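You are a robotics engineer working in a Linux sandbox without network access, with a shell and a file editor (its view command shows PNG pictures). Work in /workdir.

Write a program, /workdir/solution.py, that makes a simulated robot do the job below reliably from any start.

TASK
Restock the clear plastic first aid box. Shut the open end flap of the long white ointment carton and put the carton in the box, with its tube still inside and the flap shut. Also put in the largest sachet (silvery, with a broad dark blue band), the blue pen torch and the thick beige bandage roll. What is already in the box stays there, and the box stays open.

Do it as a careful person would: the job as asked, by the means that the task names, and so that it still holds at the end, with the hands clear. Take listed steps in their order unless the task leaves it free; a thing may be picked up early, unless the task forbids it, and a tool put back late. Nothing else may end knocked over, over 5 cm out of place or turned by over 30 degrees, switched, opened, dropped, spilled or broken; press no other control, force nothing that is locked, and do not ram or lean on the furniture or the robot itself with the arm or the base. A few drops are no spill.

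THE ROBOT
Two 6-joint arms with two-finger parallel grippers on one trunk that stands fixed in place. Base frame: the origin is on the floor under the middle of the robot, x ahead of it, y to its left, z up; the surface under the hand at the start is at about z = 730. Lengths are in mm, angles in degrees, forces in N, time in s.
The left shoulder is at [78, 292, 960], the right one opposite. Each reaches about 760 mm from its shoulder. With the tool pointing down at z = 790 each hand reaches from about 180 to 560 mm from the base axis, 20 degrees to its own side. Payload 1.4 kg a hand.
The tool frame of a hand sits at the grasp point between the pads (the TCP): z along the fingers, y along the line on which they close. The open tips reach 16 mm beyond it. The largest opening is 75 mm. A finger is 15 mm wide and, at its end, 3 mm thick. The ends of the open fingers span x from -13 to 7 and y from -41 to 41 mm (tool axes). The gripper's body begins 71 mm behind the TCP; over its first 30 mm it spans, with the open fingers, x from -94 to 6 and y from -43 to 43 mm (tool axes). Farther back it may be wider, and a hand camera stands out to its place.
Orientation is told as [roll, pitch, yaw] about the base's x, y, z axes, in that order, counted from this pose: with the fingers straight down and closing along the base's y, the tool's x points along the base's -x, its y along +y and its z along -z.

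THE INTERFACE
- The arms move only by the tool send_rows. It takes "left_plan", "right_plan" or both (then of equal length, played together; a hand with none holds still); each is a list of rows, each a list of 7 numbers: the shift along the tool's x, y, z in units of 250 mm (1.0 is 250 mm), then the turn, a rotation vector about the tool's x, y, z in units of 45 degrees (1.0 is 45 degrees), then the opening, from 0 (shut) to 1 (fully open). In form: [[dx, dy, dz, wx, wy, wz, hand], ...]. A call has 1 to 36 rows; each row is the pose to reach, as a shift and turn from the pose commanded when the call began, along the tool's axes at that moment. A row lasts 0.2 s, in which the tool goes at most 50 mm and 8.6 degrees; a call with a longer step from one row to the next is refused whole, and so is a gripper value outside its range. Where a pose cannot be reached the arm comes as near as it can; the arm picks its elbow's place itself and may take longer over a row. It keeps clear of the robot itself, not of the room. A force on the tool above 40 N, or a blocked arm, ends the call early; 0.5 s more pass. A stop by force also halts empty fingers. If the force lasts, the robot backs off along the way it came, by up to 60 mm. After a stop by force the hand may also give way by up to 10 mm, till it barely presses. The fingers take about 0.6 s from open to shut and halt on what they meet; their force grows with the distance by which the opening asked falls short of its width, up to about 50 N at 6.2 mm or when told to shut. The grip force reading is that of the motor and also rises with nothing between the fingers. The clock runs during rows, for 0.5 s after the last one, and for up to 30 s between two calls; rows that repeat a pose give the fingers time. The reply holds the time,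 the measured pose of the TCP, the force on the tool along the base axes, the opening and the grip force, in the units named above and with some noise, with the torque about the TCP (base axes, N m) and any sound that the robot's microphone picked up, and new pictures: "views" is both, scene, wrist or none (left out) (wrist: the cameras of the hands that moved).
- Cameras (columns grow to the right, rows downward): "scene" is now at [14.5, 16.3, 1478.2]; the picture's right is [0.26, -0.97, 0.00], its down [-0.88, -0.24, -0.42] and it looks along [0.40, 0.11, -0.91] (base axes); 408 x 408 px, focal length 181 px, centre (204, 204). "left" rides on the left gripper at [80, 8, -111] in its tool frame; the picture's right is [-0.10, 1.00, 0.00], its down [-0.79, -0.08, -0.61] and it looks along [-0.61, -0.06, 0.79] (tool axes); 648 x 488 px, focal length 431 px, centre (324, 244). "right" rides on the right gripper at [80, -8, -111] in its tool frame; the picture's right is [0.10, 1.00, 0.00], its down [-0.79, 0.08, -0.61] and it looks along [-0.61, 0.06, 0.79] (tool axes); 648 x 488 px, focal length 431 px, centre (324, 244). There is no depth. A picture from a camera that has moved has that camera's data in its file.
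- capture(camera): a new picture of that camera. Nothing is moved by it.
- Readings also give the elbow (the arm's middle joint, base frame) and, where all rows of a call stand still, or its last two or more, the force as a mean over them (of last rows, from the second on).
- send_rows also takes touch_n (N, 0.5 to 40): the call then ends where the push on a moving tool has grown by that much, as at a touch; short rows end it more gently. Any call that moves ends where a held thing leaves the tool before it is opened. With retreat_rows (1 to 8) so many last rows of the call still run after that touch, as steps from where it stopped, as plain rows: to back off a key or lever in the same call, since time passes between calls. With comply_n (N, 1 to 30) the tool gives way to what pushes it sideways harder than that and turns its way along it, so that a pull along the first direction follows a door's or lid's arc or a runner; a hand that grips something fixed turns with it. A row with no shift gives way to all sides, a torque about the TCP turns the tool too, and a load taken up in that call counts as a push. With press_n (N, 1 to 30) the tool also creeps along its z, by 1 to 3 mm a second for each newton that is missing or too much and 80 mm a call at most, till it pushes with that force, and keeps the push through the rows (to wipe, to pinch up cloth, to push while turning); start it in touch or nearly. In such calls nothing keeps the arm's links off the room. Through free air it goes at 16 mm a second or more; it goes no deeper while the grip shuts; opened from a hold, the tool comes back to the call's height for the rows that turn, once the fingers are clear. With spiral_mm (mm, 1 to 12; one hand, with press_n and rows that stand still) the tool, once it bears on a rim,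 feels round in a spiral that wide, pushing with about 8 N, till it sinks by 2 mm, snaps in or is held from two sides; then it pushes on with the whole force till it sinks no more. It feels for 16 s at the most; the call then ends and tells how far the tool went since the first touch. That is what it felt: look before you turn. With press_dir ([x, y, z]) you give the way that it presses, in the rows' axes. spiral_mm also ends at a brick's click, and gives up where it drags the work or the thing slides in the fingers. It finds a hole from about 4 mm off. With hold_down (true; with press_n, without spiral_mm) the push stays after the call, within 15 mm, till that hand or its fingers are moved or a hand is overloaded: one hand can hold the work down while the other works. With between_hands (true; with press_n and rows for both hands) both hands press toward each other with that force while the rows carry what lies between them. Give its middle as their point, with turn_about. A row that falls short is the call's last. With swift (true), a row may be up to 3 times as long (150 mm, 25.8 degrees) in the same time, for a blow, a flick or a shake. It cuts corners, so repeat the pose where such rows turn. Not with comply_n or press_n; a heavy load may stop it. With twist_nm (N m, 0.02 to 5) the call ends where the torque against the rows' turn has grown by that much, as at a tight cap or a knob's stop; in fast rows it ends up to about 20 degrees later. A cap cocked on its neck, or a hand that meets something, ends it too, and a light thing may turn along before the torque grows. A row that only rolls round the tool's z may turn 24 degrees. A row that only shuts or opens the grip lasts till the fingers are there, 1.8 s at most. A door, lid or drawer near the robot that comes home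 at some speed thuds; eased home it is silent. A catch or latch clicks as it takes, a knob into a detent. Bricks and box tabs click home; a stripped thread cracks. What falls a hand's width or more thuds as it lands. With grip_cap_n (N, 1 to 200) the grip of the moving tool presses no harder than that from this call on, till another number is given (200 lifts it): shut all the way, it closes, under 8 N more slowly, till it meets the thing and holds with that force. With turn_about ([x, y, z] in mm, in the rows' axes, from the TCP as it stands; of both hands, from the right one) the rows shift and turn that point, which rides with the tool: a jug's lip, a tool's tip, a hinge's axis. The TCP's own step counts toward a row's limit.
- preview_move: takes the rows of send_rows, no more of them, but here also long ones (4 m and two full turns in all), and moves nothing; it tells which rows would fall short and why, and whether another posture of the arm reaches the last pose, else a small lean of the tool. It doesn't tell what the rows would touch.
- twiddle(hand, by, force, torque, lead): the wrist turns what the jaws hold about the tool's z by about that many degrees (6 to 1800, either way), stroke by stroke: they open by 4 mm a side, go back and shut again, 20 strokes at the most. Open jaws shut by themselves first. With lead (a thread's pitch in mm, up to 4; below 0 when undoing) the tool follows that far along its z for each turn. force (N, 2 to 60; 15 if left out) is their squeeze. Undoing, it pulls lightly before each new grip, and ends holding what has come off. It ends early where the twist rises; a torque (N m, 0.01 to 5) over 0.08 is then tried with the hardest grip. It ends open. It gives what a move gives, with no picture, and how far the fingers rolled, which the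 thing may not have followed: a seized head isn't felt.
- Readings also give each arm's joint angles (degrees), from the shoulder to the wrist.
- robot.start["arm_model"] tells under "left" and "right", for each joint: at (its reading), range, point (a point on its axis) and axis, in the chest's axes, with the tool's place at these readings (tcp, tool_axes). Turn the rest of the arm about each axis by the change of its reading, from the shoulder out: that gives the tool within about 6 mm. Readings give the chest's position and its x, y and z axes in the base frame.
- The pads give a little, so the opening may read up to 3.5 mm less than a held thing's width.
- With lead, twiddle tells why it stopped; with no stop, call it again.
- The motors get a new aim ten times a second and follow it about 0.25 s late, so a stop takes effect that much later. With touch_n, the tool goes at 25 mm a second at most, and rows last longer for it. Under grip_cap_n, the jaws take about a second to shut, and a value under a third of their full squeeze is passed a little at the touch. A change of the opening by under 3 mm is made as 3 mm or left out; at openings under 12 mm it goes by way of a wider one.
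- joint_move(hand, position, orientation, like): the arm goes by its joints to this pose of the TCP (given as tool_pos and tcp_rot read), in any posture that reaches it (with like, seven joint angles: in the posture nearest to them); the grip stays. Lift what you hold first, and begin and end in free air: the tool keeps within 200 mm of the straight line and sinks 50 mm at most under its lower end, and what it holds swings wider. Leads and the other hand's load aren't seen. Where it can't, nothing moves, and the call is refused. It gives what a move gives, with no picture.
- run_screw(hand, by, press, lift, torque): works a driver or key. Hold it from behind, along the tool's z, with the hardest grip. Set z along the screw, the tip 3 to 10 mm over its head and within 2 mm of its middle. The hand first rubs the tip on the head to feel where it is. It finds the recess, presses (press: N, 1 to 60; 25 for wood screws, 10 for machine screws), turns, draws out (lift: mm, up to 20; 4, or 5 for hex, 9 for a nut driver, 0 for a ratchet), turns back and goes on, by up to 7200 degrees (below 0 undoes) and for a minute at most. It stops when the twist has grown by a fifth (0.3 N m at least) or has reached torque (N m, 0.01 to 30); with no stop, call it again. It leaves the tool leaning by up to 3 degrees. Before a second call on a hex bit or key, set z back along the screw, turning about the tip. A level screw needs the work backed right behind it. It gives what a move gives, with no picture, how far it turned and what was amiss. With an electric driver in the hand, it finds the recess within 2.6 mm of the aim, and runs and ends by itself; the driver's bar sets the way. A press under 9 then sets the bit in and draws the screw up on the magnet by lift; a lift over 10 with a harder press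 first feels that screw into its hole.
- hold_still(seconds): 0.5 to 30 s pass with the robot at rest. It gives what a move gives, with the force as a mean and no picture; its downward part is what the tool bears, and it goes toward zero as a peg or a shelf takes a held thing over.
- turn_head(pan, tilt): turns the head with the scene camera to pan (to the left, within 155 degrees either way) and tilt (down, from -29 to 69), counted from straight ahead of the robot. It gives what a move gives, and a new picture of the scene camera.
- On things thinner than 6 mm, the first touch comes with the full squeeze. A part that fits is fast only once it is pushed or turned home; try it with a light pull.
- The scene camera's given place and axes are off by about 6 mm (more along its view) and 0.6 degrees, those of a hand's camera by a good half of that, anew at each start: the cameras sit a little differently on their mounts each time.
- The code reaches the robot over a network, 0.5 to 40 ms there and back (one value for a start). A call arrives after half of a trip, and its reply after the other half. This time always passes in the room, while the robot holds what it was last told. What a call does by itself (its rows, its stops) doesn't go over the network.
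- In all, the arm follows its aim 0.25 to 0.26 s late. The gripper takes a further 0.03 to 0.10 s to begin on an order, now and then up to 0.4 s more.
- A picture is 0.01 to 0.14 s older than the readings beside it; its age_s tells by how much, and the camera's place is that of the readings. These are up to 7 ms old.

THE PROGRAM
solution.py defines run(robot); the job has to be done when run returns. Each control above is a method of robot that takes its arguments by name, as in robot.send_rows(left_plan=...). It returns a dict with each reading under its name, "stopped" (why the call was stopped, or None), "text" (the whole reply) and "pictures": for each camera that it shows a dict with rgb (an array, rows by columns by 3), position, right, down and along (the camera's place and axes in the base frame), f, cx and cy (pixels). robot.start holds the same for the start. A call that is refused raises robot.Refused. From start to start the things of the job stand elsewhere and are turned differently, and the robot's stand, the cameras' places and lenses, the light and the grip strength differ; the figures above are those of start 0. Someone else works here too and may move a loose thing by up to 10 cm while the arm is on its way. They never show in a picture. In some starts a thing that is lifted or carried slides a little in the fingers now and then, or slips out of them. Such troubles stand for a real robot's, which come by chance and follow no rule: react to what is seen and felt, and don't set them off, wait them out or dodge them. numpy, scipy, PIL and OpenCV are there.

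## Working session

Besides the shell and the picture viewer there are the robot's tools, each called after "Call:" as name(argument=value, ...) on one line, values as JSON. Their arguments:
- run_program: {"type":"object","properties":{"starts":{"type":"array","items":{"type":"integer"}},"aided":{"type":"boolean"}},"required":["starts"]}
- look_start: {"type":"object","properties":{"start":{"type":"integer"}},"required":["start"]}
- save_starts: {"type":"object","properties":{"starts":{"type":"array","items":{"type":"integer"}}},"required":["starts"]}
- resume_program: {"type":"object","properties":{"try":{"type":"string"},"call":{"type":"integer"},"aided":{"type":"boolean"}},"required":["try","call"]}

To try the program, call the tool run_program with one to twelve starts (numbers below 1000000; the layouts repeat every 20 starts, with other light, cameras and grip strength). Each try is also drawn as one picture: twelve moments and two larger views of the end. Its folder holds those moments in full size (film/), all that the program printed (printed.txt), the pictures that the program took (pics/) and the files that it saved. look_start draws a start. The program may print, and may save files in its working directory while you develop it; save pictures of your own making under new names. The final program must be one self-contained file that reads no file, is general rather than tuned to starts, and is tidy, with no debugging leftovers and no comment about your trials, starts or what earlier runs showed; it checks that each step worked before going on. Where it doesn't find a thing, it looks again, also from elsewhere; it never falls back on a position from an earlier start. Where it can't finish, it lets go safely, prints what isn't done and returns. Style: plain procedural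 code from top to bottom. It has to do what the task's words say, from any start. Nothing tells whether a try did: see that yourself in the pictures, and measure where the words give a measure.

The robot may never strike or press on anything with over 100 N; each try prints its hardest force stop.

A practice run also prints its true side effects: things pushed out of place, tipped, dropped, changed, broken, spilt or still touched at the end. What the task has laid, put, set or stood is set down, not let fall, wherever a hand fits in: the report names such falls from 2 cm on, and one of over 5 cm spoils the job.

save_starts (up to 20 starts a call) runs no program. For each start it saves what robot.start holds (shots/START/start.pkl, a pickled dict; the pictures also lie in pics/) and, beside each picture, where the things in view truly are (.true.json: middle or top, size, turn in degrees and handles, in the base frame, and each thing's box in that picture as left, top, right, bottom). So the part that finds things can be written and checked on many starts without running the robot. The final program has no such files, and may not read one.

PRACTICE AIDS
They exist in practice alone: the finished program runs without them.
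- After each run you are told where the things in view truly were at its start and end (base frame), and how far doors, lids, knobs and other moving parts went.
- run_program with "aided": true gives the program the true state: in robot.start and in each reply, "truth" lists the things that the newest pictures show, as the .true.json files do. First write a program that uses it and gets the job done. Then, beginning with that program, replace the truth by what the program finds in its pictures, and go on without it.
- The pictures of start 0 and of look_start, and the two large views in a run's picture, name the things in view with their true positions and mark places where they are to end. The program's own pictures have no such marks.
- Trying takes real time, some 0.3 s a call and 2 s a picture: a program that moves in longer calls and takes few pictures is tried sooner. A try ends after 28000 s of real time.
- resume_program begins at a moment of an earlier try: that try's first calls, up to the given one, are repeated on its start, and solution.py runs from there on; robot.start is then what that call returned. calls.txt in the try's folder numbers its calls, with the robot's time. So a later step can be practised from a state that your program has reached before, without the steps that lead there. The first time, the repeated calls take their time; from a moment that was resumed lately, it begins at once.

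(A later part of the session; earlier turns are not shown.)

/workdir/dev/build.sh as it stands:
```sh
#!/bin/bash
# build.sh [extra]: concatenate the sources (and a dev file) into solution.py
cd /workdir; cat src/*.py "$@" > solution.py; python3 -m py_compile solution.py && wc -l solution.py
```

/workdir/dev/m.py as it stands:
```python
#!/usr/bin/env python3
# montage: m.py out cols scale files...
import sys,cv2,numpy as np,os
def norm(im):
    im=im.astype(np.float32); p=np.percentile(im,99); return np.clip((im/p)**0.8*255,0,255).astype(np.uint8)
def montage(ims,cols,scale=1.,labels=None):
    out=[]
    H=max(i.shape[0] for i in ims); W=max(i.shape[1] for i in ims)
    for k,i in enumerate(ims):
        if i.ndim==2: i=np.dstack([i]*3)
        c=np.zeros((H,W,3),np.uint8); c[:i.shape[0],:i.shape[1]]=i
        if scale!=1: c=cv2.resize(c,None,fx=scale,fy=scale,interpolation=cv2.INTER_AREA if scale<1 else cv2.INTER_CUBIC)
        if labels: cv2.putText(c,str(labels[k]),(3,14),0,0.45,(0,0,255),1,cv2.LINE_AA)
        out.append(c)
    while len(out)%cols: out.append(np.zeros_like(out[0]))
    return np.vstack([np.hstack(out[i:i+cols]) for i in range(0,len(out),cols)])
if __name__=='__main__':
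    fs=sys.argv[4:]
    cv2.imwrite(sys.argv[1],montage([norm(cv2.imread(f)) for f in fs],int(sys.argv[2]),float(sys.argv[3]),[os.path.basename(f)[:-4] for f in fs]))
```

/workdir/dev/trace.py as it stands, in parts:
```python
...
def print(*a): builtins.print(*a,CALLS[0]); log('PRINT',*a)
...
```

```bash
cd /workdir && ls runs/015_start0 && cut -c1-170 runs/015_start0/log.txt | sed -n 1,260p
```

```text
calls.txt
film
film.png
log.txt
pics
printed.txt
solution.py
state_051_flap.pkl
state_058_flap.pkl
state_065_flap.pkl
state_072_flap.pkl
state_095_carton.pkl
state_125_sachet.pkl
state_145_sachet.pkl
state_170_torch.pkl
state_202_bandage.pkl
state_204_bandage.pkl
views.pkl
26   refine box 12 fit 0.61 shown 1.00 [485.9  15.9 730. ] -44.5 d [-0.   1.3]
26   refine box 12 fit 0.61 shown 1.00 [485.9  15.9 730. ] 135.5 d [ 0.  -1.3]
26  spot box True [485.9  15.9 730. ] -44.5
26   refine open carton 12 fit 0.80 shown 1.00 [332.5  95.  730. ] -137.0 d [0. 0.]
26   refine open carton 12 fit 0.60 shown 1.00 [336.3  93.1 730. ] 43.5 d [ 1.3 -4. ]
26  spot carton True [332.5  95.  730. ] -137.0
51   refine open carton 12 fit 0.80 shown 1.00 [334.1  94.1 730. ] -137.0 d [1.3 0. ]
51   refine open carton 12 fit 0.59 shown 1.00 [338.3  91.7 730. ] 43.0 d [-0.  -4.7]
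51  spot carton True [334.1  94.1 730. ] -137.0
51  level True 3.9301963518084126
51   refine box 24 fit 0.60 shown 1.00 [489.5  14.5 730. ] -44.5 d [-0.  -0.7]
51   refine box 24 fit 0.60 shown 1.00 [489.5  14.5 730. ] 135.5 d [0.  0.7]
51  spot box True [489.5  14.5 730. ] -44.5
51   refine bandage 24 fit 0.68 shown 1.00 [ 410.  -132.5  730. ] 151.0 d [0. 0.]
51   refine bandage 24 fit 0.68 shown 1.00 [ 410.  -132.5  730. ] -29.0 d [0. 0.]
51  spot bandage True [ 410.  -132.5  730. ] -29.0
51   refine torch 24 fit 0.93 shown 1.00 [254.2 -93.9 730. ] -53.0 d [-1.3 -0. ]
51   refine torch 24 fit 0.93 shown 1.00 [251.9 -90.6 730. ] 127.0 d [ 5.3 -0. ]
51  spot torch True [254.2 -93.9 730. ] -53.0
51   refine open carton 24 fit 0.81 shown 1.00 [334.5  94.5 730. ] -137.0 d [ 0.7 -0. ]
51   refine open carton 24 fit 0.57 shown 1.00 [338.3  91.7 730. ] 43.0 d [-0.  -4.7]
51  spot carton True [334.5  94.5 730. ] -137.0
51   refine sachet 24 fit 0.85 shown 1.00 [470.5 185.4 730. ] -138.0 d [-0.7 -0. ]
51   refine sachet 24 fit 0.01 shown 1.00 [464.4 169.9 730. ] 35.0 d [-14.  -8.]
51  spot sachet True [470.5 185.4 730. ] -138.0
51 == STATE flap clock 70.4
53   refine open carton 1 fit 0.51 shown 0.99 [333.   93.6 730. ] -137.0 d [0.  1.3]
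53   refine open carton 1 fit 0.22 shown 1.00 [342.9  96.9 730. ] 43.0 d [ 9.3 -6. ]
53  spot carton True [333.   93.6 730. ] -137.0
54    above l tcp [355.9 115.8 854.5] F [ 6.6 -2.3 -0.5] w 48.0 g 0.1
55    slide l tcp [358.9 115.1 797.3] F [-2.  -0.6  1.4] w 48.0 g 0.1 err [ 1.5 -1.3  3.2] 
56    slide l tcp [356.3 116.7 793.3] F [ 1.6 -0.4  0.7] w 48.0 g 0.0 err [-1.1  0.3 -0.7] 
57   refine open carton 1 fit 0.35 shown 0.81 [339.8 100.  730. ] -137.0 d [-9.3 -0. ]
57   refine open carton 1 fit 0.33 shown 1.00 [345.9 100.2 730. ] 43.5 d [14. -4.]
58    rise l tcp [355.9 116.  855.1] F [-4.2  0.7 -1.5] w 48.0 g 0.1 
58 == STATE flap clock 96.5
60   refine open carton 1 fit 0.51 shown 1.00 [333.   94.5 730. ] -137.0 d [-0.7 -0.7]
60   refine open carton 1 fit 0.20 shown 1.00 [341.9  96.9 730. ] 43.0 d [ 8.7 -4. ]
60  spot carton True [333.   94.5 730. ] -137.0
61    above l tcp [358.8 119.  854.3] F [ 6.7 -1.8 -0.3] w 48.0 g 0.0
62    slide l tcp [358.6 115.8 797.7] F [2.7 0.7 0.2] w 48.0 g 0.0 err [ 1.1 -1.5  3.6] 
63    slide l tcp [357.9 117.9 793.5] F [ 0.4 -0.1  2.2] w 48.0 g 0.0 err [ 0.4  0.5 -0.6] 
64   refine open carton 1 fit 0.35 shown 0.79 [339.8 100.  730. ] -137.0 d [-8.7  0.7]
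64   refine open carton 1 fit 0.32 shown 0.98 [346.8 100.2 730. ] 43.0 d [14.  -5.3]
65    rise l tcp [357.8 118.9 854.5] F [ 0.1 -0.2 -2.8] w 48.0 g 0.2 
65 == STATE flap clock 104.2
67   refine open carton 1 fit 0.48 shown 1.00 [332.5  94.1 730. ] -137.0 d [ 0.7 -0. ]
67   refine open carton 1 fit 0.18 shown 1.00 [341.5  96.4 730. ] 43.0 d [ 7.3 -4.7]
67  spot carton True [332.5  94.1 730. ] -137.0
68    above l tcp [358.2 119.4 854.6] F [ 6.9 -1.2 -1.6] w 48.0 g 0.0
69    slide l tcp [357.2 114.7 797.6] F [1.  0.6 1.9] w 48.0 g 0.0 err [ 0.2 -2.1  3.5] 
70    slide l tcp [356.9 116.6 794.2] F [-0.2  0.1  0.9] w 48.0 g 0.0 err [-0.  -0.3  0.1] 
71   refine open carton 1 fit 0.35 shown 0.80 [339.8  99.9 730. ] -136.5 d [-9.3  0.7]
71   refine open carton 1 fit 0.32 shown 0.99 [346.4  99.7 730. ] 43.0 d [14.  -5.3]
72    rise l tcp [357.6 116.9 854. ] F [ 1.2 -0.8 -2.5] w 48.0 g 0.1 
72 == STATE flap clock 112.0
74   refine open carton 1 fit 0.54 shown 1.00 [333.   94.5 730. ] -137.0 d [-0.7  0. ]
74   refine open carton 1 fit 0.23 shown 1.00 [341.9  96.9 730. ] 43.0 d [ 8.7 -4.7]
74  spot carton True [333.   94.5 730. ] -137.0
75    above l tcp [358.1 117.5 854.2] F [ 4.8 -1.9 -1. ] w 48.0 g 0.1
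76    slide l tcp [355.  118.2 797.9] F [ 0.4 -0.9  1. ] w 48.0 g 0.2 err [-2.5  0.9  3.9] 
77    slide l tcp [357.2 117.5 793.2] F [-3.8  0.3  0.6] w 48.0 g 0.1 err [-0.2  0.2 -0.9] 
78   refine open carton 1 fit 0.37 shown 0.79 [339.3  99.5 730. ] -137.0 d [-8.   0.7]
78   refine open carton 1 fit 0.32 shown 0.99 [346.8 100.2 730. ] 43.0 d [14.  -5.3]
79    slide l tcp [363.5 121.6 785.2] F [-4.8 -0.2  0.8] w 48.0 g 0.0 err [-0.2 -0.7 -0.9] 
80    slide l tcp [364.5 122.5 786. ] F [-7.   0.5  1.9] w 48.0 g 0.1 err [ 0.8  0.2 -0.1] 
81    slide l tcp [363.6 122.2 753.3] F [ 0.3 -0.5  1.5] w 48.0 g 0.1 err [-0.1 -0.1  2.3] 
82    hold 0 l tcp [361.8 122.1 751.5] F [-0.9  0.2  1.9] w 30.7 g 7.9
83    hold 0 r tcp [ 214.7 -330.   993.8] F [ 1.4 -0.2  1.9] w 0.6 g 0.2
84    above r tcp [277.1  25.9 851.1] F [-1.6 -3.3  2.4] w 0.6 g 0.1
85    slide r tcp [283.   37.3 784.7] F [-1.2 -2.   3.4] w 0.6 g 0.0 err [-0.4  1.8  1.1] 
86    slide r tcp [282.8  34.1 782. ] F [1.2 1.7 0. ] w 0.6 g 0.0 err [-0.7 -1.5 -1.7] 
87    slide r tcp [282.8  36.5 783.7] F [-1.7 -2.3 -1.8] w 0.6 g 0.0 err [-0.7  0.9  0.1] 
88    slide r tcp [283.8  34.7 783.2] F [0.9 3.2 0.3] w 0.6 g 0.0 err [ 0.4 -0.8 -0.5] 
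89    slide r tcp [283.9  36.8 771.1] F [0.8 0.7 2.4] w 0.6 g 0.1 err [0.4 1.3 1.5] 
90    slide r tcp [284.2  35.1 764.2] F [-1.5 -2.1  2.1] w 0.6 g 0.0 err [ 0.6 -0.7  1.4] 
91    TEXT heard: click None
91    slide r tcp [286.4  39.2 756.1] F [-1.9 -0.9  4.2] w 0.6 g 0.1 err [ 0.4  1.3 -0.7] 
92    slide r tcp [277.2  29.4 750.8] F [ 2.1  1.3 -3.1] w 0.6 g 0.1 err [-2.5 -2.6 -4.5] 
93    rise r tcp [267.5  25.4 862.2] F [ 0.8 -0.4 -2.6] w 0.6 g 0.1 
94    hold 42 l tcp [361.4 122.2 751.6] F [-1.2 -0.4  0.9] w 41.4 g 0.2
95    rise l tcp [362.5 122.2 855.5] F [-1.8  0.7 -2.1] w 41.4 g 0.1 
95 == STATE carton clock 145.4
95  plan_take carton left [  0.  -0. 180.] 0.0
98   refine carton 1 fit 0.75 shown 1.00 [332.7  94.5 730. ] -136.5 d [-0.7  0.7]
98   refine carton 1 fit 0.62 shown 1.00 [335.5  91.7 730. ] 44.0 d [ 0.7 -4.7]
98  spot carton True [332.7  94.5 730. ] -136.5
99    above l tcp [333.8  96.3 856.8] F [-4.6  3.2  0. ] w 55.4 g 0.1
100    slide l tcp [331.6  94.  791.9] F [-0.8  0.8  1.6] w 49.6 g 0.1 err [-1.1 -0.5 -1.1] 
101   refine carton 1 fit 0.63 shown 1.00 [331.8  93.6 730. ] -136.5 d [ 1.3 -0. ]
101   refine carton 1 fit 0.45 shown 1.00 [335.   91.1 730. ] 43.5 d [-0.7 -4. ]
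102    slide l tcp [332.5  93.  785.6] F [0.8 0.  0.8] w 49.6 g 0.0 err [ 0.7 -0.5  0.6] 
103    slide l tcp [330.8  93.9 784.2] F [ 1.6 -0.3 -0.1] w 49.6 g 0.1 err [-0.9  0.3 -0.8] 
104    slide l tcp [330.8  94.6 784.5] F [-0.6  0.3 -1.2] w 49.6 g 0.1 err [-0.9  1.1 -0.5] 
105    slide l tcp [332.4  92.5 785. ] F [-1.3  1.9 -1.2] w 49.6 g 0.1 err [ 0.7 -1.   0. ] 
106    slide l tcp [333.6  93.6 751.3] F [ 0.8 -1.   0.6] w 49.6 g 0.0 err [1.8 0.  1.3] 
107    hold 0 l tcp [331.9  94.9 749.1] F [0.5 0.  1.9] w 30.4 g 9.0
108    rise l tcp [331.8  95.  858.6] F [ 3.1 -1.8 -1.8] w 30.4 g 9.2 
108  set_down [-16.  10.  22.] 90.0 tilt 0
110    above l tcp [485.   31.4 860. ] F [ 6.8 -4.8  0.6] w 30.4 g 9.4
111    slide l tcp [483.4  32.2 823.4] F [-4.7  3.2  1.1] w 30.4 g 9.5 err [-1.   0.   2.3] 
112    slide l tcp [483.6  34.3 818.4] F [-3.9  2.3  0.1] w 30.4 g 8.8 err [-0.8  2.1 -2.7] 
113    slide l tcp [483.5  31.  817.9] F [-1.   0.6 -0.7] w 30.4 g 8.9 err [-0.9 -1.1 -3.2] 
114    slide l tcp [484.7  33.4 818.8] F [-5.8  2.9 -1.9] w 30.4 g 8.7 err [ 0.3  1.3 -2.3] 
115    slide l tcp [484.5  30.7 815.8] F [-4.3  4.8 -0.6] w 30.4 g 9.6 err [-0.1 -2.3  1.3] 
116    slide l tcp [485.8  32.7 813.2] F [ 2.3 -2.1  0.8] w 30.4 g 9.1 err [1.3 0.1 1.6] 
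117    slide l tcp [483.3  31.3 811.9] F [-8.8  6.7  0.5] w 30.4 g 9.5 err [-1.2 -0.9  3. ] 
118    slide l tcp [485.3  30.9 809.4] F [0.7 0.5 1.2] w 30.4 g 8.8 err [ 1.8 -0.5  3.3] 
119    slide l tcp [482.8  32.1 801.3] F [-2.8  2.   0.7] w 30.4 g 9.3 err [-0.8  0.5 -2.2] 
120    slide l tcp [481.5  34.9 793.3] F [-1.   0.  -0.3] w 30.4 g 8.8 err [-2.2  3.3 -2.2] 
121    slide l tcp [485.5  28.6 788.8] F [-7.1  4.9  0.8] w 30.4 g 8.6 err [ 1.6 -3.1  1.2] 
122    slide l tcp [485.5  32.4 783.7] F [-2.5  3.1  1. ] w 30.4 g 9.3 err [1.4 0.5 0.8] 
123    slide l tcp [484.3  30.8 781.5] F [-4.2  3.2  1.6] w 30.4 g 9.0 err [ 0.  -1.3  3.7] 
124    hold 42 l tcp [484.3  30.8 781.5] F [-2.9  3.   1. ] w 42.4 g 0.1
125    rise l tcp [483.1  33.3 848.3] F [-5.5  3.4 -2.8] w 42.4 g 0.0 
125 == STATE sachet clock 187.3
125  plan_take sachet left [  0.  -0. 180.] 0.9
127   refine sachet 1 fit 0.67 shown 1.00 [472.  185.8 730. ] -138.0 d [-1.3  0.7]
127   refine sachet 1 fit -0.22 shown 1.00 [486.4 188.3 730. ] 45.0 d [14. -8.]
127  spot sachet True [472.  185.8 730. ] -138.0
128    above l tcp [471.6 186.7 860.8] F [-4.7  0.1 -0.2] w 54.5 g 0.1
129    slide l tcp [472.9 184.5 783. ] F [-0.6  0.3  1.7] w 42.4 g 0.0 err [ 0.9 -1.3 -1. ] 
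130   refine sachet 1 fit 0.41 shown 0.82 [470.9 183.9 730. ] -138.5 d [2.  0.7]
130   refine sachet 1 fit -0.43 shown 0.78 [487.7 189.2 730. ] 47.0 d [14. -8.]
131    slide l tcp [469.5 182.9 775.2] F [0.2 0.6 1.7] w 42.4 g 0.1 err [-1.4 -1.1 -0.8] 
132    slide l tcp [471.1 185.2 774.4] F [-6.3  1.1  0.4] w 42.4 g 0.1 err [ 0.2  1.3 -1.6] 
133    slide l tcp [470.8 183.7 774.7] F [ 4.5 -0.3 -3. ] w 42.4 g 0.1 err [-0.1 -0.2 -1.3] 
134    slide l tcp [470.5 184.1 774.7] F [ 8.4 -0.6 -2.4] w 42.4 g 0.2 err [-0.5  0.1 -1.3] 
135    slide l tcp [473.1 183.3 747.7] F [0.1 0.9 2.6] w 42.4 g 0.1 err [ 2.2 -0.6  6.7] 
136    hold 0 l tcp [471.7 183.  747.6] F [-0.7  0.6  4.1] w 0.6 g 46.0
136 PRINT Trying again: the fingers missed the sachet
137    hold 14.6 l tcp [471.5 183.1 747.3] F [-2.2  1.3  1.8] w 14.6 g 0.5
138    rise l tcp [471.  183.9 849.7] F [ 4.3 -0.4 -2.2] w 14.6 g 0.1 
139    hold 14.6 r tcp [ 215.4 -329.9  989.5] F [-0.9  0.5 -1.8] w 14.6 g 0.1
139    rise r tcp [ 215.4 -329.9  989.5] F [-0.9  0.5 -1.8] w 14.6 g 0.1 
139  SEEK sachet
142    TEXT left hand out of reach, approached as far as the arm can: row 13 (row 13: the arm would meet the robot's body; short by 4.0 mm and 2.0 degrees) None
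145   refine sachet 3 fit 0.59 shown 1.00 [480. 178. 730.] -134.5 d [1.3 0. ]
145   refine sachet 3 fit 0.00 shown 1.00 [471.5 180.8 730. ] 46.5 d [-5.3  8. ]
145  spot sachet True [480. 178. 730.] -134.5
145 == STATE sachet clock 224.0
145  plan_take sachet left [  16.2    3.6 -154.2] 1.8
147   refine sachet 1 fit 0.67 shown 1.00 [480.4 176.9 730. ] -135.5 d [-1.3 -0.7]
147   refine sachet 1 fit -0.31 shown 1.00 [464.4 171.3 730. ] 45.0 d [-14.   8.]
147  spot sachet True [480.4 176.9 730. ] -135.5
148    above l tcp [478.7 175.7 858.5] F [-8.9  0.9 -0.3] w 55.9 g 0.1
149    slide l tcp [483.  178.8 785.4] F [-0.4  0.1  2.3] w 40.7 g 0.1 err [1.8 0.  0.5] 
150   refine sachet 1 fit 0.44 shown 0.86 [480.5 177.9 730. ] -135.5 d [-0.7 -0.7]
150   refine sachet 1 fit -0.59 shown 0.96 [464.9 172.8 730. ] 44.5 d [-14.   8.]
151    slide l tcp [480.8 179.1 777.3] F [0.5 0.3 1.4] w 40.7 g 0.1 err [-0.4 -0.7  0.4] 
152    slide l tcp [480.1 179.9 747.3] F [-6.5 -0.4  3.5] w 40.9 g 0.1 err [-1.1  0.2  5.4] 
153    hold 0 l tcp [481.6 177.9 747.7] F [-1.6  0.5  4.2] w 6.4 g 5.6
154    rise l tcp [480.9 180.2 845.4] F [-0.6 -0.7 -1.5] w 4.6 g 6.0 
154  set_down [16.6 20.  29.5] 90.0 tilt 15
156    above l tcp [505.9  20.3 871.8] F [-8.   6.6 -0.7] w 4.5 g 5.0
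157    slide l tcp [504.6  23.8 827.3] F [-0.2  0.2  3. ] w 4.5 g 5.6 err [0.1 1.4 1.6] 
158    slide l tcp [502.4  22.  821.2] F [ 6.2 -4.7  0.7] w 4.5 g 5.2 err [-2.1 -0.4 -4.4] 
159    slide l tcp [505.6  23.2 825.8] F [ 3.7 -3.1  0.6] w 4.5 g 4.3 err [1.1 0.7 0.2] 
160    slide l tcp [505.   23.  821.3] F [ 1.7 -1.   2. ] w 4.5 g 5.3 err [-0.2  0.1  0.5] 
161    slide l tcp [503.3  22.5 816.6] F [-7.1  5.2  0. ] w 4.5 g 4.6 err [-1.6 -0.2  0.4] 
162    slide l tcp [506.1  22.6 811.8] F [ 2.1 -1.1  0.7] w 4.5 g 5.0 err [1.6 0.1 0.2] 
163    slide l tcp [508.1  21.  809.5] F [-3.3  3.1  1.1] w 4.5 g 5.3 err [ 1.  -1.2  3.6] 
164    slide l tcp [508.3  22.3 801.4] F [-9.6  7.1  0.3] w 4.5 g 4.8 err [ 0.2  0.6 -2.2] 
165    slide l tcp [508.5  20.3 797.1] F [-1.2  1.3  2. ] w 4.5 g 5.5 err [-0.6 -0.9  1.5] 
166    slide l tcp [512.7  21.5 792.6] F [-5.2  4.1  2.9] w 4.5 g 4.8 err [2.6 0.7 1.4] 
167    slide l tcp [510.9  19.  786.7] F [0.5 0.  1.2] w 4.5 g 5.3 err [-0.2 -1.3  0. ] 
168    slide l tcp [513.6  20.4 782.2] F [ 6.2 -5.2  0.5] w 4.3 g 4.9 err [1.5 0.5 1.4] 
169    hold 34 l tcp [514.2  19.  781.6] F [-0.6  0.4  2.6] w 34.4 g 0.2
170    rise l tcp [502.5  25.3 847.7] F [-0.9  0.4 -2.2] w 34.4 g 0.1 
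170 == STATE torch clock 263.1
170  plan_take torch right [ 34.3  -0.  176.7] 0.8
173   refine torch 1 fit 0.89 shown 1.00 [250.8 -88.7 730. ] -53.5 d [-0.7 -0.7]
173   refine torch 1 fit 0.86 shown 1.00 [248.5 -85.5 730. ] 126.5 d [4.7 0.7]
173  spot torch True [250.8 -88.7 730. ] -53.5
174    above r tcp [254.5 -89.3 860. ] F [-3.5 -3.9 -1. ] w 51.0 g 0.2
175    slide r tcp [251.7 -93.5 791.8] F [-0.2  1.3  2.4] w 41.9 g 0.2 err [-1.7 -1.2 -0.2] 
176    slide r tcp [253.1 -92.1 791.3] F [-2.6 -1.7 -1.3] w 41.9 g 0.0 err [-0.4  0.2 -0.7] 
177   refine torch 1 fit 0.82 shown 0.93 [248.1 -87.4 730. ] -53.0 d [-2.7 -1.3]
177   refine torch 1 fit 0.80 shown 0.95 [244.6 -82.6 730. ] 127.0 d [8.7 1.3]
178    slide r tcp [251.9 -92.5 784.9] F [ 1.3 -0.4  2. ] w 41.9 g 0.0 err [ 1.1 -1.5  0.9] 
179    slide r tcp [250.  -91.2 783.3] F [-2.  -3.3  1.1] w 41.9 g 0.1 err [-0.8 -0.2 -0.7] 
180    slide r tcp [253.  -90.4 784.5] F [-2.  -1.6  0.2] w 41.9 g 0.1 err [2.2 0.5 0.5] 
181    slide r tcp [250.3 -90.8 783.6] F [ 2.7  0.  -0.4] w 41.9 g 0.0 err [-0.5  0.1 -0.4] 
182    slide r tcp [250.3 -90.9 749.3] F [ 0.  -0.6  2.2] w 41.9 g 0.0 err [-0.5 -0.   0.3] 
183    hold 0 r tcp [249.5 -91.1 748.5] F [-0.9  0.2  1.4] w 18.8 g 13.8
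184    rise r tcp [248.9 -92.1 857.2] F [ 2.1  0.  -3.4] w 18.8 g 14.2 
184  set_down [-41.7  10.   22.5] -90.0 tilt 13
185    above r tcp [470.5  41.9 859.5] F [-7.8 -4.5 -1.7] w 18.6 g 13.7
186    slide r tcp [473.1  40.7 822. ] F [-0.1  0.9  2.1] w 18.6 g 13.3 err [0.5 0.7 2.2] 
187    slide r tcp [472.5  40.1 817.6] F [-1.4 -0.6 -0.5] w 18.6 g 13.3 err [-0.   0.2 -2.1] 
188    slide r tcp [470.6  37.6 816.5] F [-2.7 -0.3 -2.5] w 18.6 g 14.0 err [-1.9 -2.4 -3.2] 
189    slide r tcp [475.7  42.4 823.3] F [-5.6 -2.5 -1.8] w 18.6 g 14.1 err [3.2 2.4 3.6] 
190    slide r tcp [473.3  40.9 815.4] F [8.7 5.8 0.9] w 18.6 g 13.3 err [-1.6 -0.9 -3.3] 
191    slide r tcp [474.4  41.1 814.8] F [-0.9  1.   1. ] w 18.6 g 13.4 err [ 0.3 -0.1  4.1] 
192    slide r tcp [473.6  41.1 812.9] F [-8.1 -4.7  0.9] w 18.6 g 13.2 err [0.3 0.5 2.7] 
193    slide r tcp [473.9  41.7 812.4] F [1.7 2.7 2.8] w 18.6 g 13.6 err [1.3 1.7 4.2] 
194    slide r tcp [471.4  43.9 806.2] F [-0.8 -0.7  1.8] w 18.6 g 13.3 err [-1.6  1.7 -1. ] 
195    slide r tcp [469.4  42.2 795.2] F [-1.7 -0.1  1.5] w 18.6 g 13.7 err [-2.8 -0.4 -5.8] 
196    slide r tcp [472.4  43.6 789.9] F [1.3 2.7 0.4] w 18.6 g 13.5 err [ 1.1  0.5 -0. ] 
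197    slide r tcp [471.7  43.9 787.4] F [4.2 4.1 1.8] w 18.6 g 13.4 err [1.3 0.3 2.7] 
198    slide r tcp [471.3  44.  784. ] F [-0.1 -1.   3.3] w 18.6 g 13.1 err [ 1.7 -0.1  1.8] 
199    slide r tcp [471.4  44.4 784.1] F [-5.  -5.   3.2] w 18.6 g 13.8 err [ 2.7 -0.1  5.3] 
200    slide r tcp [471.   45.9 783.7] F [3.5 2.1 4.4] w 18.6 g 13.9 err [3.1 0.9 4.9] 
201    hold 34 r tcp [468.1  47.2 780. ] F [-1.3  0.2  3.3] w 33.5 g 0.1
202    rise r tcp [471.2  37.5 841.7] F [ 5.1  2.8 -1.5] w 33.6 g 0.0 
202 == STATE bandage clock 308.5
202  plan_take bandage right [ 19.8 -21.8  -3.8] 1.3
204   refine bandage 1 fit 0.62 shown 1.00 [ 421.6 -140.2  730. ] 153.5 d [0.7 0.7]
204   refine bandage 1 fit 0.62 shown 1.00 [ 421.6 -140.2  730. ] -26.5 d [-0.7 -0.7]
204  spot bandage True [ 421.6 -140.2  730. ] 153.5
204 == STATE bandage clock 311.9
204  plan_take bandage right [ 19.8 -21.8  -3.8] 1.6
206   refine bandage 1 fit 0.64 shown 1.00 [ 420.8 -138.7  730. ] 153.5 d [-2. -0.]
206   refine bandage 1 fit 0.64 shown 1.00 [ 420.8 -138.7  730. ] -26.5 d [2. 0.]
206  spot bandage True [ 420.8 -138.7  730. ] 153.5
207    above r tcp [ 409.5 -150.1  855.5] F [ 3.8  2.7 -2. ] w 57.4 g 0.0
208    slide r tcp [ 411.7 -149.9  802.1] F [0.4 0.4 1.6] w 57.4 g 0.1 err [1.1 0.8 1.2] 
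209   refine bandage 1 fit 0.56 shown 1.00 [ 416.9 -137.6  730. ] -25.5 d [-4.  -0.7]
209   refine bandage 1 fit 0.56 shown 1.00 [ 416.9 -137.6  730. ] 154.5 d [4.  0.7]
210    slide r tcp [ 407.7 -151.1  792.7] F [0.8 0.  3.1] w 57.4 g 0.1 err [ 0.9 -1.5 -0.2] 
211    slide r tcp [ 405.1 -150.6  791.9] F [-1.4 -0.2  0.9] w 57.4 g 0.1 err [-1.8 -1.  -1. ] 
212    slide r tcp [ 407.3 -149.8  793. ] F [-3.1 -1.4  0.6] w 57.4 g 0.1 err [ 0.4 -0.1  0.1] 
213    slide r tcp [ 412.7 -137.7  761.8] F [-2.7 -2.   1.6] w 57.4 g 0.1 err [0.7 1.2 1.8] 
214    hold 0 r tcp [ 414.3 -137.   762.5] F [-2.2 -1.6  2.8] w 40.9 g 6.9
215    rise r tcp [ 406.2 -148.3  866.3] F [-0.2  0.2 -2.9] w 40.9 g 6.8 
215  set_down [31.2 10.  23.3] 90.0 tilt 20
216    above r tcp [514.4   1.7 875.2] F [-11.2  -7.9  -2.1] w 40.7 g 7.0
217    slide r tcp [511.2   1.5 833.7] F [-0.1 -0.5  0.9] w 40.7 g 7.0 err [-0.9 -1.1 -0.3] 
218    slide r tcp [512.    0.7 827.8] F [-9.1 -6.7  0.3] w 40.7 g 6.7 err [ 0.6 -1.2 -1. ] 
219    slide r tcp [512.1   2.8 825.5] F [6.7 3.6 0.8] w 40.7 g 6.7 err [0.3 0.5 2.6] 
220    slide r tcp [512.    3.1 820.9] F [ 0.3 -0.1  1.8] w 40.7 g 6.4 err [-0.   0.5  0.3] 
221    slide r tcp [511.5   2.8 814.5] F [1.8 0.1 1.9] w 40.7 g 6.4 err [-0.5 -0.3 -1.2] 
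222    slide r tcp [512.2   3.4 809.5] F [-2.1 -1.   1.4] w 40.7 g 6.0 err [0.2 0.4 0.3] 
223    slide r tcp [513.6   3.2 806.8] F [ 0.  -0.4  2.6] w 40.7 g 6.8 err [1.6 0.2 2.6] 
224    slide r tcp [513.    3.  802.9] F [1.6 0.8 1.8] w 40.9 g 6.9 err [1.  0.  1.4] 
225    slide r tcp [513.8   4.1 802. ] F [ 0.7 -0.8  2.4] w 40.9 g 6.5 err [1.9 1.1 4.3] 
226    hold 48.9 r tcp [511.4   2.8 794.6] F [-2.4 -3.3  1.2] w 48.9 g 0.2
227    rise r tcp [510.2   1.1 848.6] F [-6.9 -4.9 -2.6] w 48.9 g 0.1 
```

View /workdir/runs/015_start0/film.png

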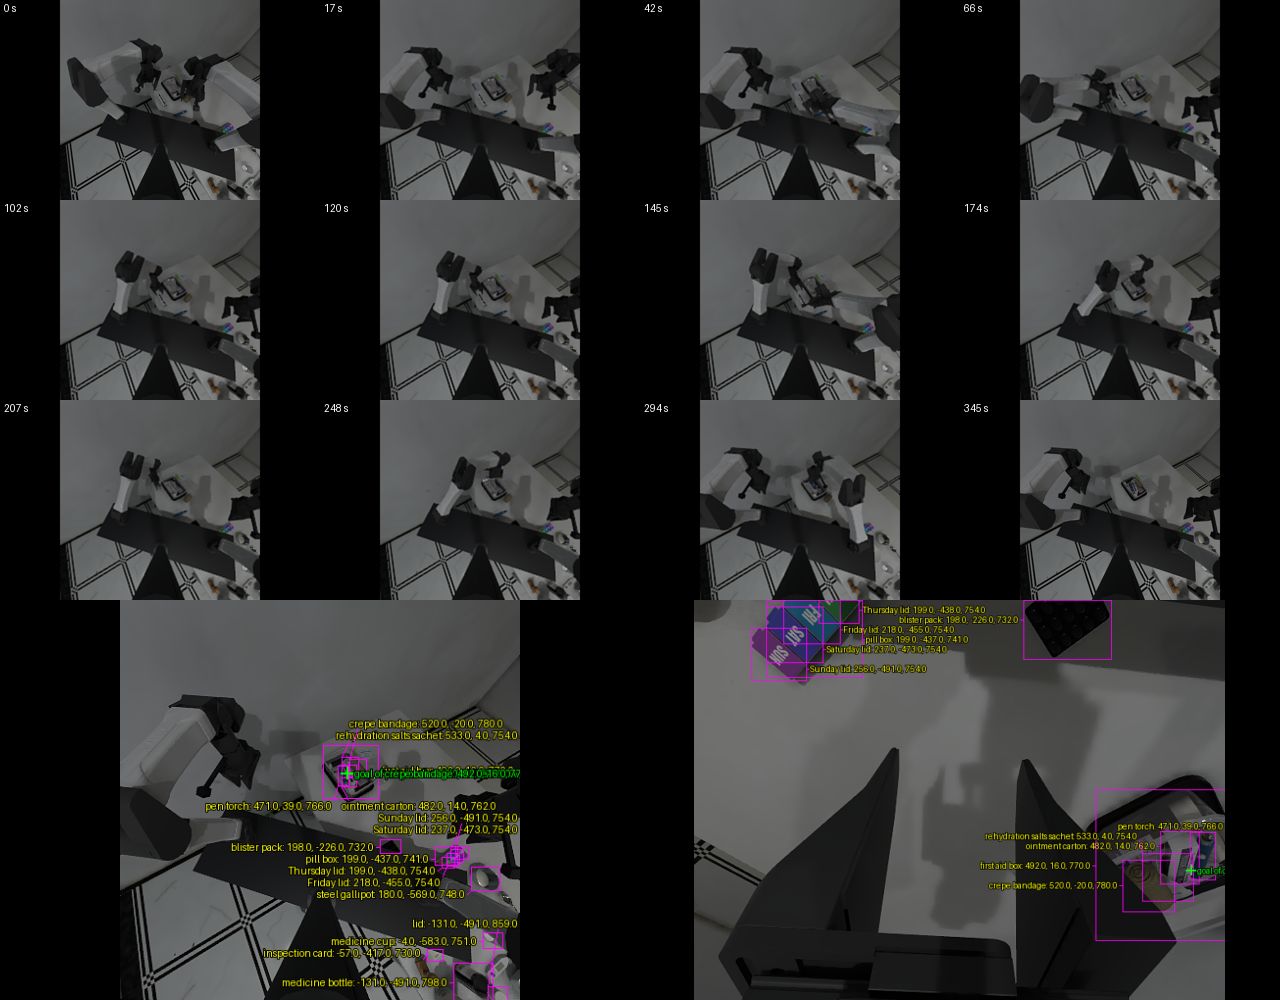

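```bash
cd /workdir && ls runs/015_start0/pics/*.png | tail -26 | xargs -n1 basename | tr '\n' ' '; python3 dev/m.py dev/b.png 4 0.6 $(ls runs/015_start0/pics/*.png | tail -23 | sed -n '1,2p;9,14p;16,23p')
```

```text
053_left.png 056_left.png 058_left.png 060_left.png 063_left.png 067_left.png 071_left.png 076_left.png 079_left.png 084_left.png 088_left.png 092_left.png 116_left.png 120_left.png 150_left.png 153_left.png 165_left.png 168_left.png 170_left.png 172_left.png 175_left.png 201_right.png 206_right.png 235_right.png 237_right.png 240_right.png 
```

View /workdir/dev/b.png

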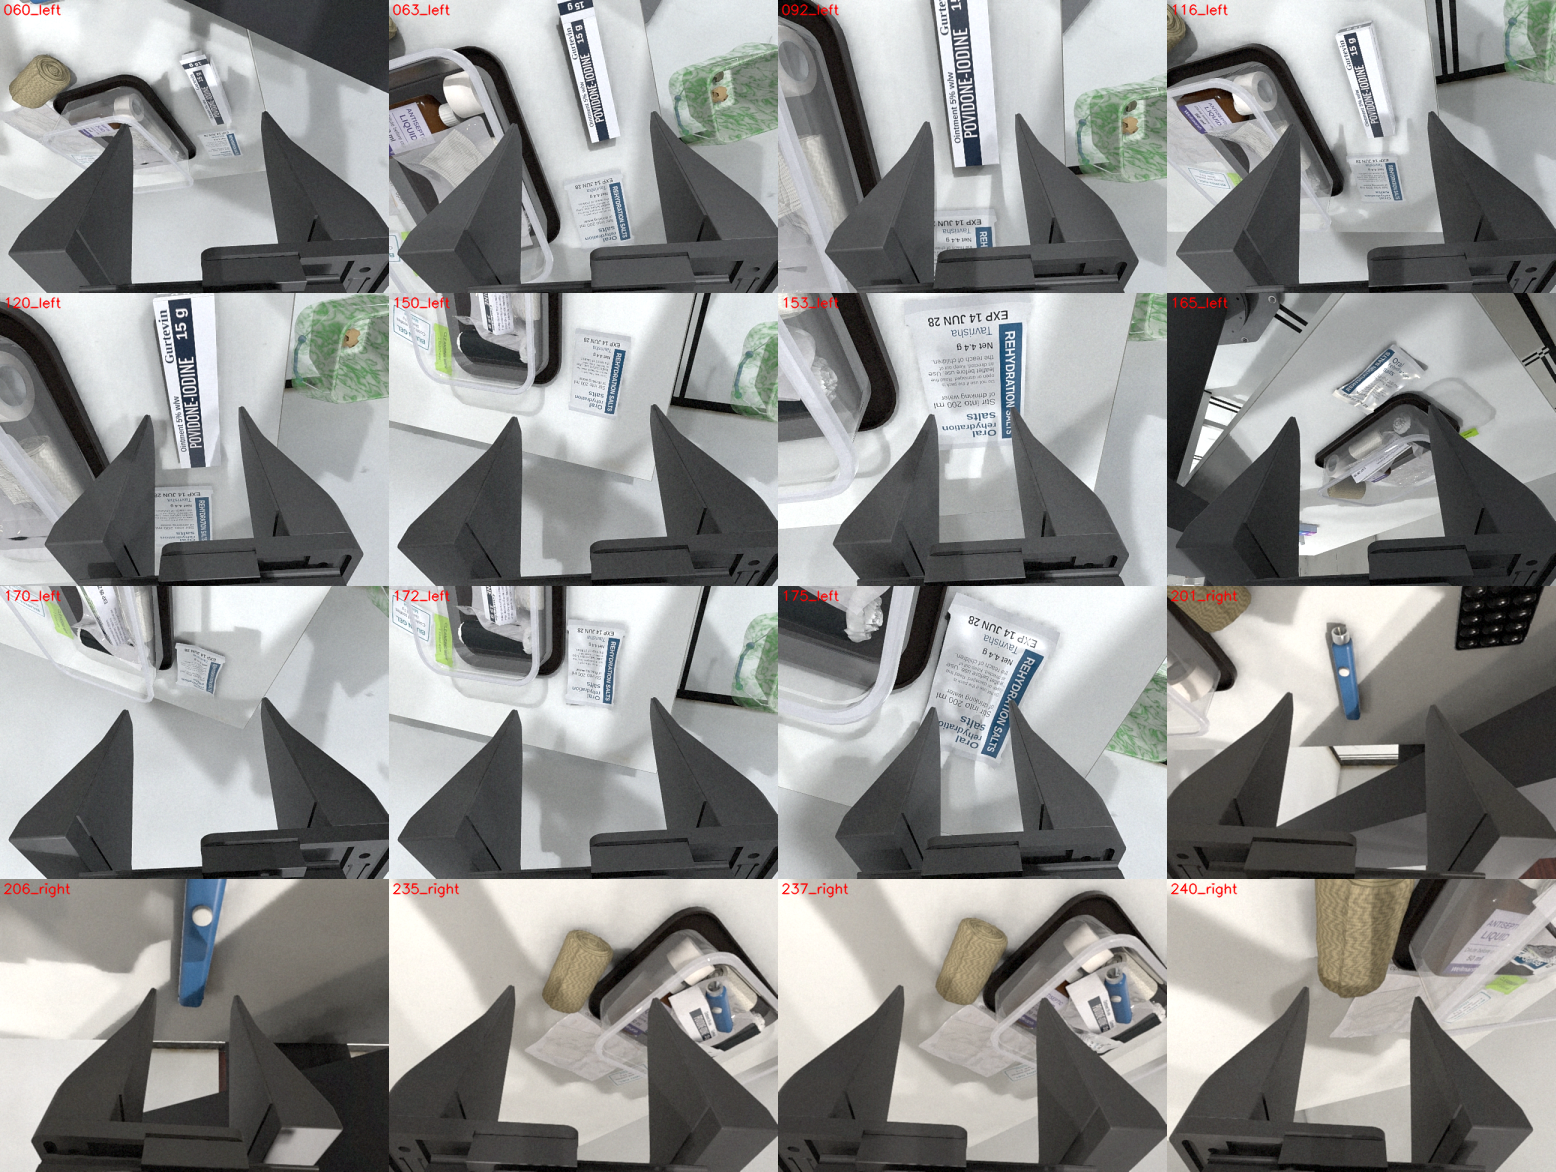

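```bash
cd /workdir && cat > dev/x7.py <<'E'
def run(robot):
    def s(t,r): builtins.print(t,r['left_tool_pos'],r['left_width'],r['left_finger_force'],r['stopped'])
    s('start',robot.start); robot.capture(camera='left')
    s('still',robot.hold_still(seconds=1))
    s('up',robot.send_rows(left_plan=[[0,0,-k*10/250,0,0,0,0] for k in range(1,6)],views='wrist'))
    s('up',robot.send_rows(left_plan=[[0,0,-k*10/250,0,0,0,0] for k in range(1,6)],views='wrist'))
    for cap in (7,):
        r=robot.send_rows(right_plan=[[0]*6+[42/75]]); r=robot.send_rows(right_plan=[[0]*7],grip_cap_n=cap); builtins.print('empty',r['right_width'],r['right_finger_force'])
        r=robot.hold_still(seconds=1); builtins.print('empty',r['right_width'],r['right_finger_force'])
        r=robot.send_rows(right_plan=[[0]*6+[42/75]]); r=robot.send_rows(right_plan=[[0]*6+[3/75]],grip_cap_n=cap); builtins.print('empty3',r['right_width'],r['right_finger_force'])
E
dev/build.sh dev/trace.py dev/x7.py
```

```text
1312 solution.py
```

Call:
resume_program(try="015_start0", call=136)

```text
start 0: the program ran to its end; ended at 222 s after 9 calls; force stops 0; side effects: ors sachet is still touched; picture: runs/016_start0/film.png
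truly, at the start (base frame, mm): carton flap middle [283.0, 47.0, 758.0], turned to 100.0 degrees (shut 0.0, open 150.0); ointment carton middle [334.0, 96.0, 742.0], turned -136.0 degrees; first aid box middle [492.0, 18.0, 770.0], turned -44.0 degrees; rehydration salts sachet middle [469.0, 187.0, 732.0]; pen torch middle [257.0, -93.0, 738.0], turned -53.0 degrees; crepe bandage middle [409.0, -129.0, 750.0]; torch key middle [271.0, -112.0, 748.0], slid to -0.0 (shut 0.0, open 2.0); surgical tape roll middle [402.0, -6.0, 757.0], turned 45.0 degrees; blister pack middle [198.0, -226.0, 732.0], turned -45.0 degrees; bottle cap middle [432.0, -15.0, 750.0], turned 46.0 degrees; antiseptic bottle middle [460.0, -43.0, 750.0], turned 46.0 degrees; gauze bandage middle [467.0, 51.0, 751.0]; gauze swab middle [480.0, 18.0, 757.0], its own corners [[437.0, -2.0, 769.0], [500.0, -26.0, 751.0], [525.0, 37.0, 750.0], [463.0, 62.0, 771.0]], 100% lying open; clear plastic bag middle [502.0, 35.0, 761.0]; first aid lid middle [492.0, 18.0, 736.0], turned 136.0 degrees; cotton wool roll middle [547.0, 71.0, 753.0]
truly, at the end (base frame, mm): carton flap middle [527.0, 63.0, 754.0], turned to -0.0 degrees (shut 0.0, open 150.0); ointment carton middle [482.0, 26.0, 766.0], turned 39.0 degrees; first aid box middle [492.0, 18.0, 770.0], turned -44.0 degrees; rehydration salts sachet middle [471.0, 183.0, 819.0]; pen torch middle [257.0, -93.0, 738.0], turned -53.0 degrees; crepe bandage middle [409.0, -129.0, 750.0]; gauze bandage middle [463.0, 54.0, 751.0]; cotton wool roll middle [548.0, 72.0, 753.0]; clear plastic bag middle [496.0, 34.0, 755.0]; gauze swab middle [476.0, 20.0, 752.0], its own corners [[431.0, 3.0, 763.0], [493.0, -22.0, 756.0], [520.0, 37.0, 737.0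], [468.0, 61.0, 773.0]], 93% lying open; first aid lid middle [492.0, 18.0, 736.0], turned 136.0 degrees; surgical tape roll middle [402.0, -6.0, 757.0], turned 45.0 degrees; bottle cap middle [432.0, -15.0, 750.0], turned 46.0 degrees; antiseptic bottle middle [460.0, -43.0, 750.0], turned 46.0 degrees; Wednesday lid middle [180.0, -420.0, 754.0], turned to -0.0 degrees (shut 0.0, open 125.0); Thursday lid middle [199.0, -438.0, 754.0], turned to -0.0 degrees (shut 0.0, open 125.0)
truly, parts that move: carton flap turns from 0 (shut) to 150 (open) degrees: 100 at the start, -0 to 100 on the way, -0 at the end; torch key slides from 0 (shut) to 2 (open) mm: -0 at the start, -0 to -0 on the way, -0 at the end; Thursday lid turns from 0 (shut) to 125 (open) degrees: -0 at the start, -0 to -0 on the way, -0 at the end; Friday lid turns from 0 (shut) to 125 (open) degrees: -0 at the start, -0 to -0 on the way, -0 at the end; Saturday lid turns from 0 (shut) to 125 (open) degrees: -0 at the start, -0 to -0 on the way, -0 at the end; Sunday lid turns from 0 (shut) to 125 (open) degrees: -0 at the start, -0 to -0 on the way, -0 at the end; Wednesday lid turns from 0 (shut) to 125 (open) degrees: -0 at the start, -0 to -0 on the way, -0 at the end
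start [469.9, 185.6, 749.1] 0.6 46.6 None
still [469.6, 185.5, 749.2] 0.6 46.2 None
up [464.2, 187.5, 784.7] 0.4 45.2 None
up [467.3, 187.8, 834.3] 0.3 45.5 None
empty 0.0 38.8
empty 0.0 38.2
empty3 4.1 0.1
```

```bash
cd /workdir && cat > dev/x7.py <<'E'
def run(robot):
    def s(t,r): builtins.print(t,r['left_tool_pos'][2],r['left_width'],r['left_finger_force'],r['stopped'])
    W=3/75
    s('shut',robot.send_rows(left_plan=[[0]*6+[W]],grip_cap_n=7))
    s('shut',robot.send_rows(left_plan=[[0]*6+[W]]*2))
    s('up',robot.send_rows(left_plan=[[0,0,-k*10/250,0,0,0,W] for k in range(1,6)]))
    s('up',robot.send_rows(left_plan=[[0,0,-k*10/250,0,0,0,W] for k in range(1,8)],views='wrist'))
    s('dn',robot.send_rows(left_plan=[[0,0,k*10/250,0,0,0,W] for k in range(1,8)]))
    s('up',robot.send_rows(left_plan=[[0,0,-k*35/250,0,0,0,W] for k in range(1,3)]))
    for w in (3,2,1.5,1):
        r=robot.send_rows(right_plan=[[0]*6+[42/75]]); r=robot.send_rows(right_plan=[[0]*6+[w/75]],grip_cap_n=7); a=(r['right_width'],r['right_finger_force'])
        r=robot.send_rows(right_plan=[[0]*6+[w/75]]*3); builtins.print('empty',w,a,r['right_width'],r['right_finger_force'])
E
dev/build.sh dev/trace.py dev/x7.py
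```

```text
1314 solution.py
```

Call:
resume_program(try="015_start0", call=135)

```text
start 0: the program ran to its end; ended at 238 s after 18 calls; force stops 0; side effects: ors sachet is still touched; picture: runs/017_start0/film.png
truly, at the start (base frame, mm): carton flap middle [283.0, 47.0, 758.0], turned to 100.0 degrees (shut 0.0, open 150.0); ointment carton middle [334.0, 96.0, 742.0], turned -136.0 degrees; first aid box middle [492.0, 18.0, 770.0], turned -44.0 degrees; rehydration salts sachet middle [469.0, 187.0, 732.0]; pen torch middle [257.0, -93.0, 738.0], turned -53.0 degrees; crepe bandage middle [409.0, -129.0, 750.0]; torch key middle [271.0, -112.0, 748.0], slid to -0.0 (shut 0.0, open 2.0); surgical tape roll middle [402.0, -6.0, 757.0], turned 45.0 degrees; blister pack middle [198.0, -226.0, 732.0], turned -45.0 degrees; bottle cap middle [432.0, -15.0, 750.0], turned 46.0 degrees; antiseptic bottle middle [460.0, -43.0, 750.0], turned 46.0 degrees; gauze bandage middle [467.0, 51.0, 751.0]; gauze swab middle [480.0, 18.0, 757.0], its own corners [[437.0, -2.0, 769.0], [500.0, -26.0, 751.0], [525.0, 37.0, 750.0], [463.0, 62.0, 771.0]], 100% lying open; clear plastic bag middle [502.0, 35.0, 761.0]; first aid lid middle [492.0, 18.0, 736.0], turned 136.0 degrees; cotton wool roll middle [547.0, 71.0, 753.0]
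truly, at the end (base frame, mm): carton flap middle [527.0, 63.0, 754.0], turned to -0.0 degrees (shut 0.0, open 150.0); ointment carton middle [482.0, 26.0, 766.0], turned 39.0 degrees; first aid box middle [492.0, 18.0, 770.0], turned -44.0 degrees; rehydration salts sachet middle [472.0, 181.0, 838.0]; pen torch middle [257.0, -93.0, 738.0], turned -53.0 degrees; crepe bandage middle [409.0, -129.0, 750.0]; gauze bandage middle [463.0, 54.0, 751.0]; cotton wool roll middle [548.0, 72.0, 753.0]; clear plastic bag middle [496.0, 34.0, 755.0]; gauze swab middle [476.0, 20.0, 752.0], its own corners [[431.0, 3.0, 763.0], [493.0, -22.0, 756.0], [520.0, 37.0, 737.0], [468.0, 61.0, 773.0]], 93% lying open; first aid lid middle [492.0, 18.0, 736.0], turned 136.0 degrees; surgical tape roll middle [402.0, -6.0, 757.0], turned 45.0 degrees; bottle cap middle [432.0, -15.0, 750.0], turned 46.0 degrees; antiseptic bottle middle [460.0, -43.0, 750.0], turned 46.0 degrees; Thursday lid middle [199.0, -438.0, 754.0], turned to -0.0 degrees (shut 0.0, open 125.0); Friday lid middle [218.0, -455.0, 754.0], turned to -0.0 degrees (shut 0.0, open 125.0)
truly, parts that move: carton flap turns from 0 (shut) to 150 (open) degrees: 100 at the start, -0 to 100 on the way, -0 at the end; torch key slides from 0 (shut) to 2 (open) mm: -0 at the start, -0 to -0 on the way, -0 at the end; Thursday lid turns from 0 (shut) to 125 (open) degrees: -0 at the start, -0 to -0 on the way, -0 at the end; Friday lid turns from 0 (shut) to 125 (open) degrees: -0 at the start, -0 to -0 on the way, -0 at the end; Saturday lid turns from 0 (shut) to 125 (open) degrees: -0 at the start, -0 to -0 on the way, -0 at the end; Sunday lid turns from 0 (shut) to 125 (open) degrees: -0 at the start, -0 to -0 on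 the way, -0 at the end
shut 748.8 3.9 0.0 None
shut 748.5 2.2 0.6 None
up 784.1 2.2 0.3 None
up 851.9 2.2 0.6 None
dn 798.4 2.2 0.2 None
up 854.5 2.2 0.8 None
empty 3 (3.1, 0.1) 3.1 0.0
empty 2 (2.9, 0.1) 2.9 0.0
empty 1.5 (2.2, 0.2) 2.2 0.1
empty 1 (0.8, 0.1) 0.8 0.1
```

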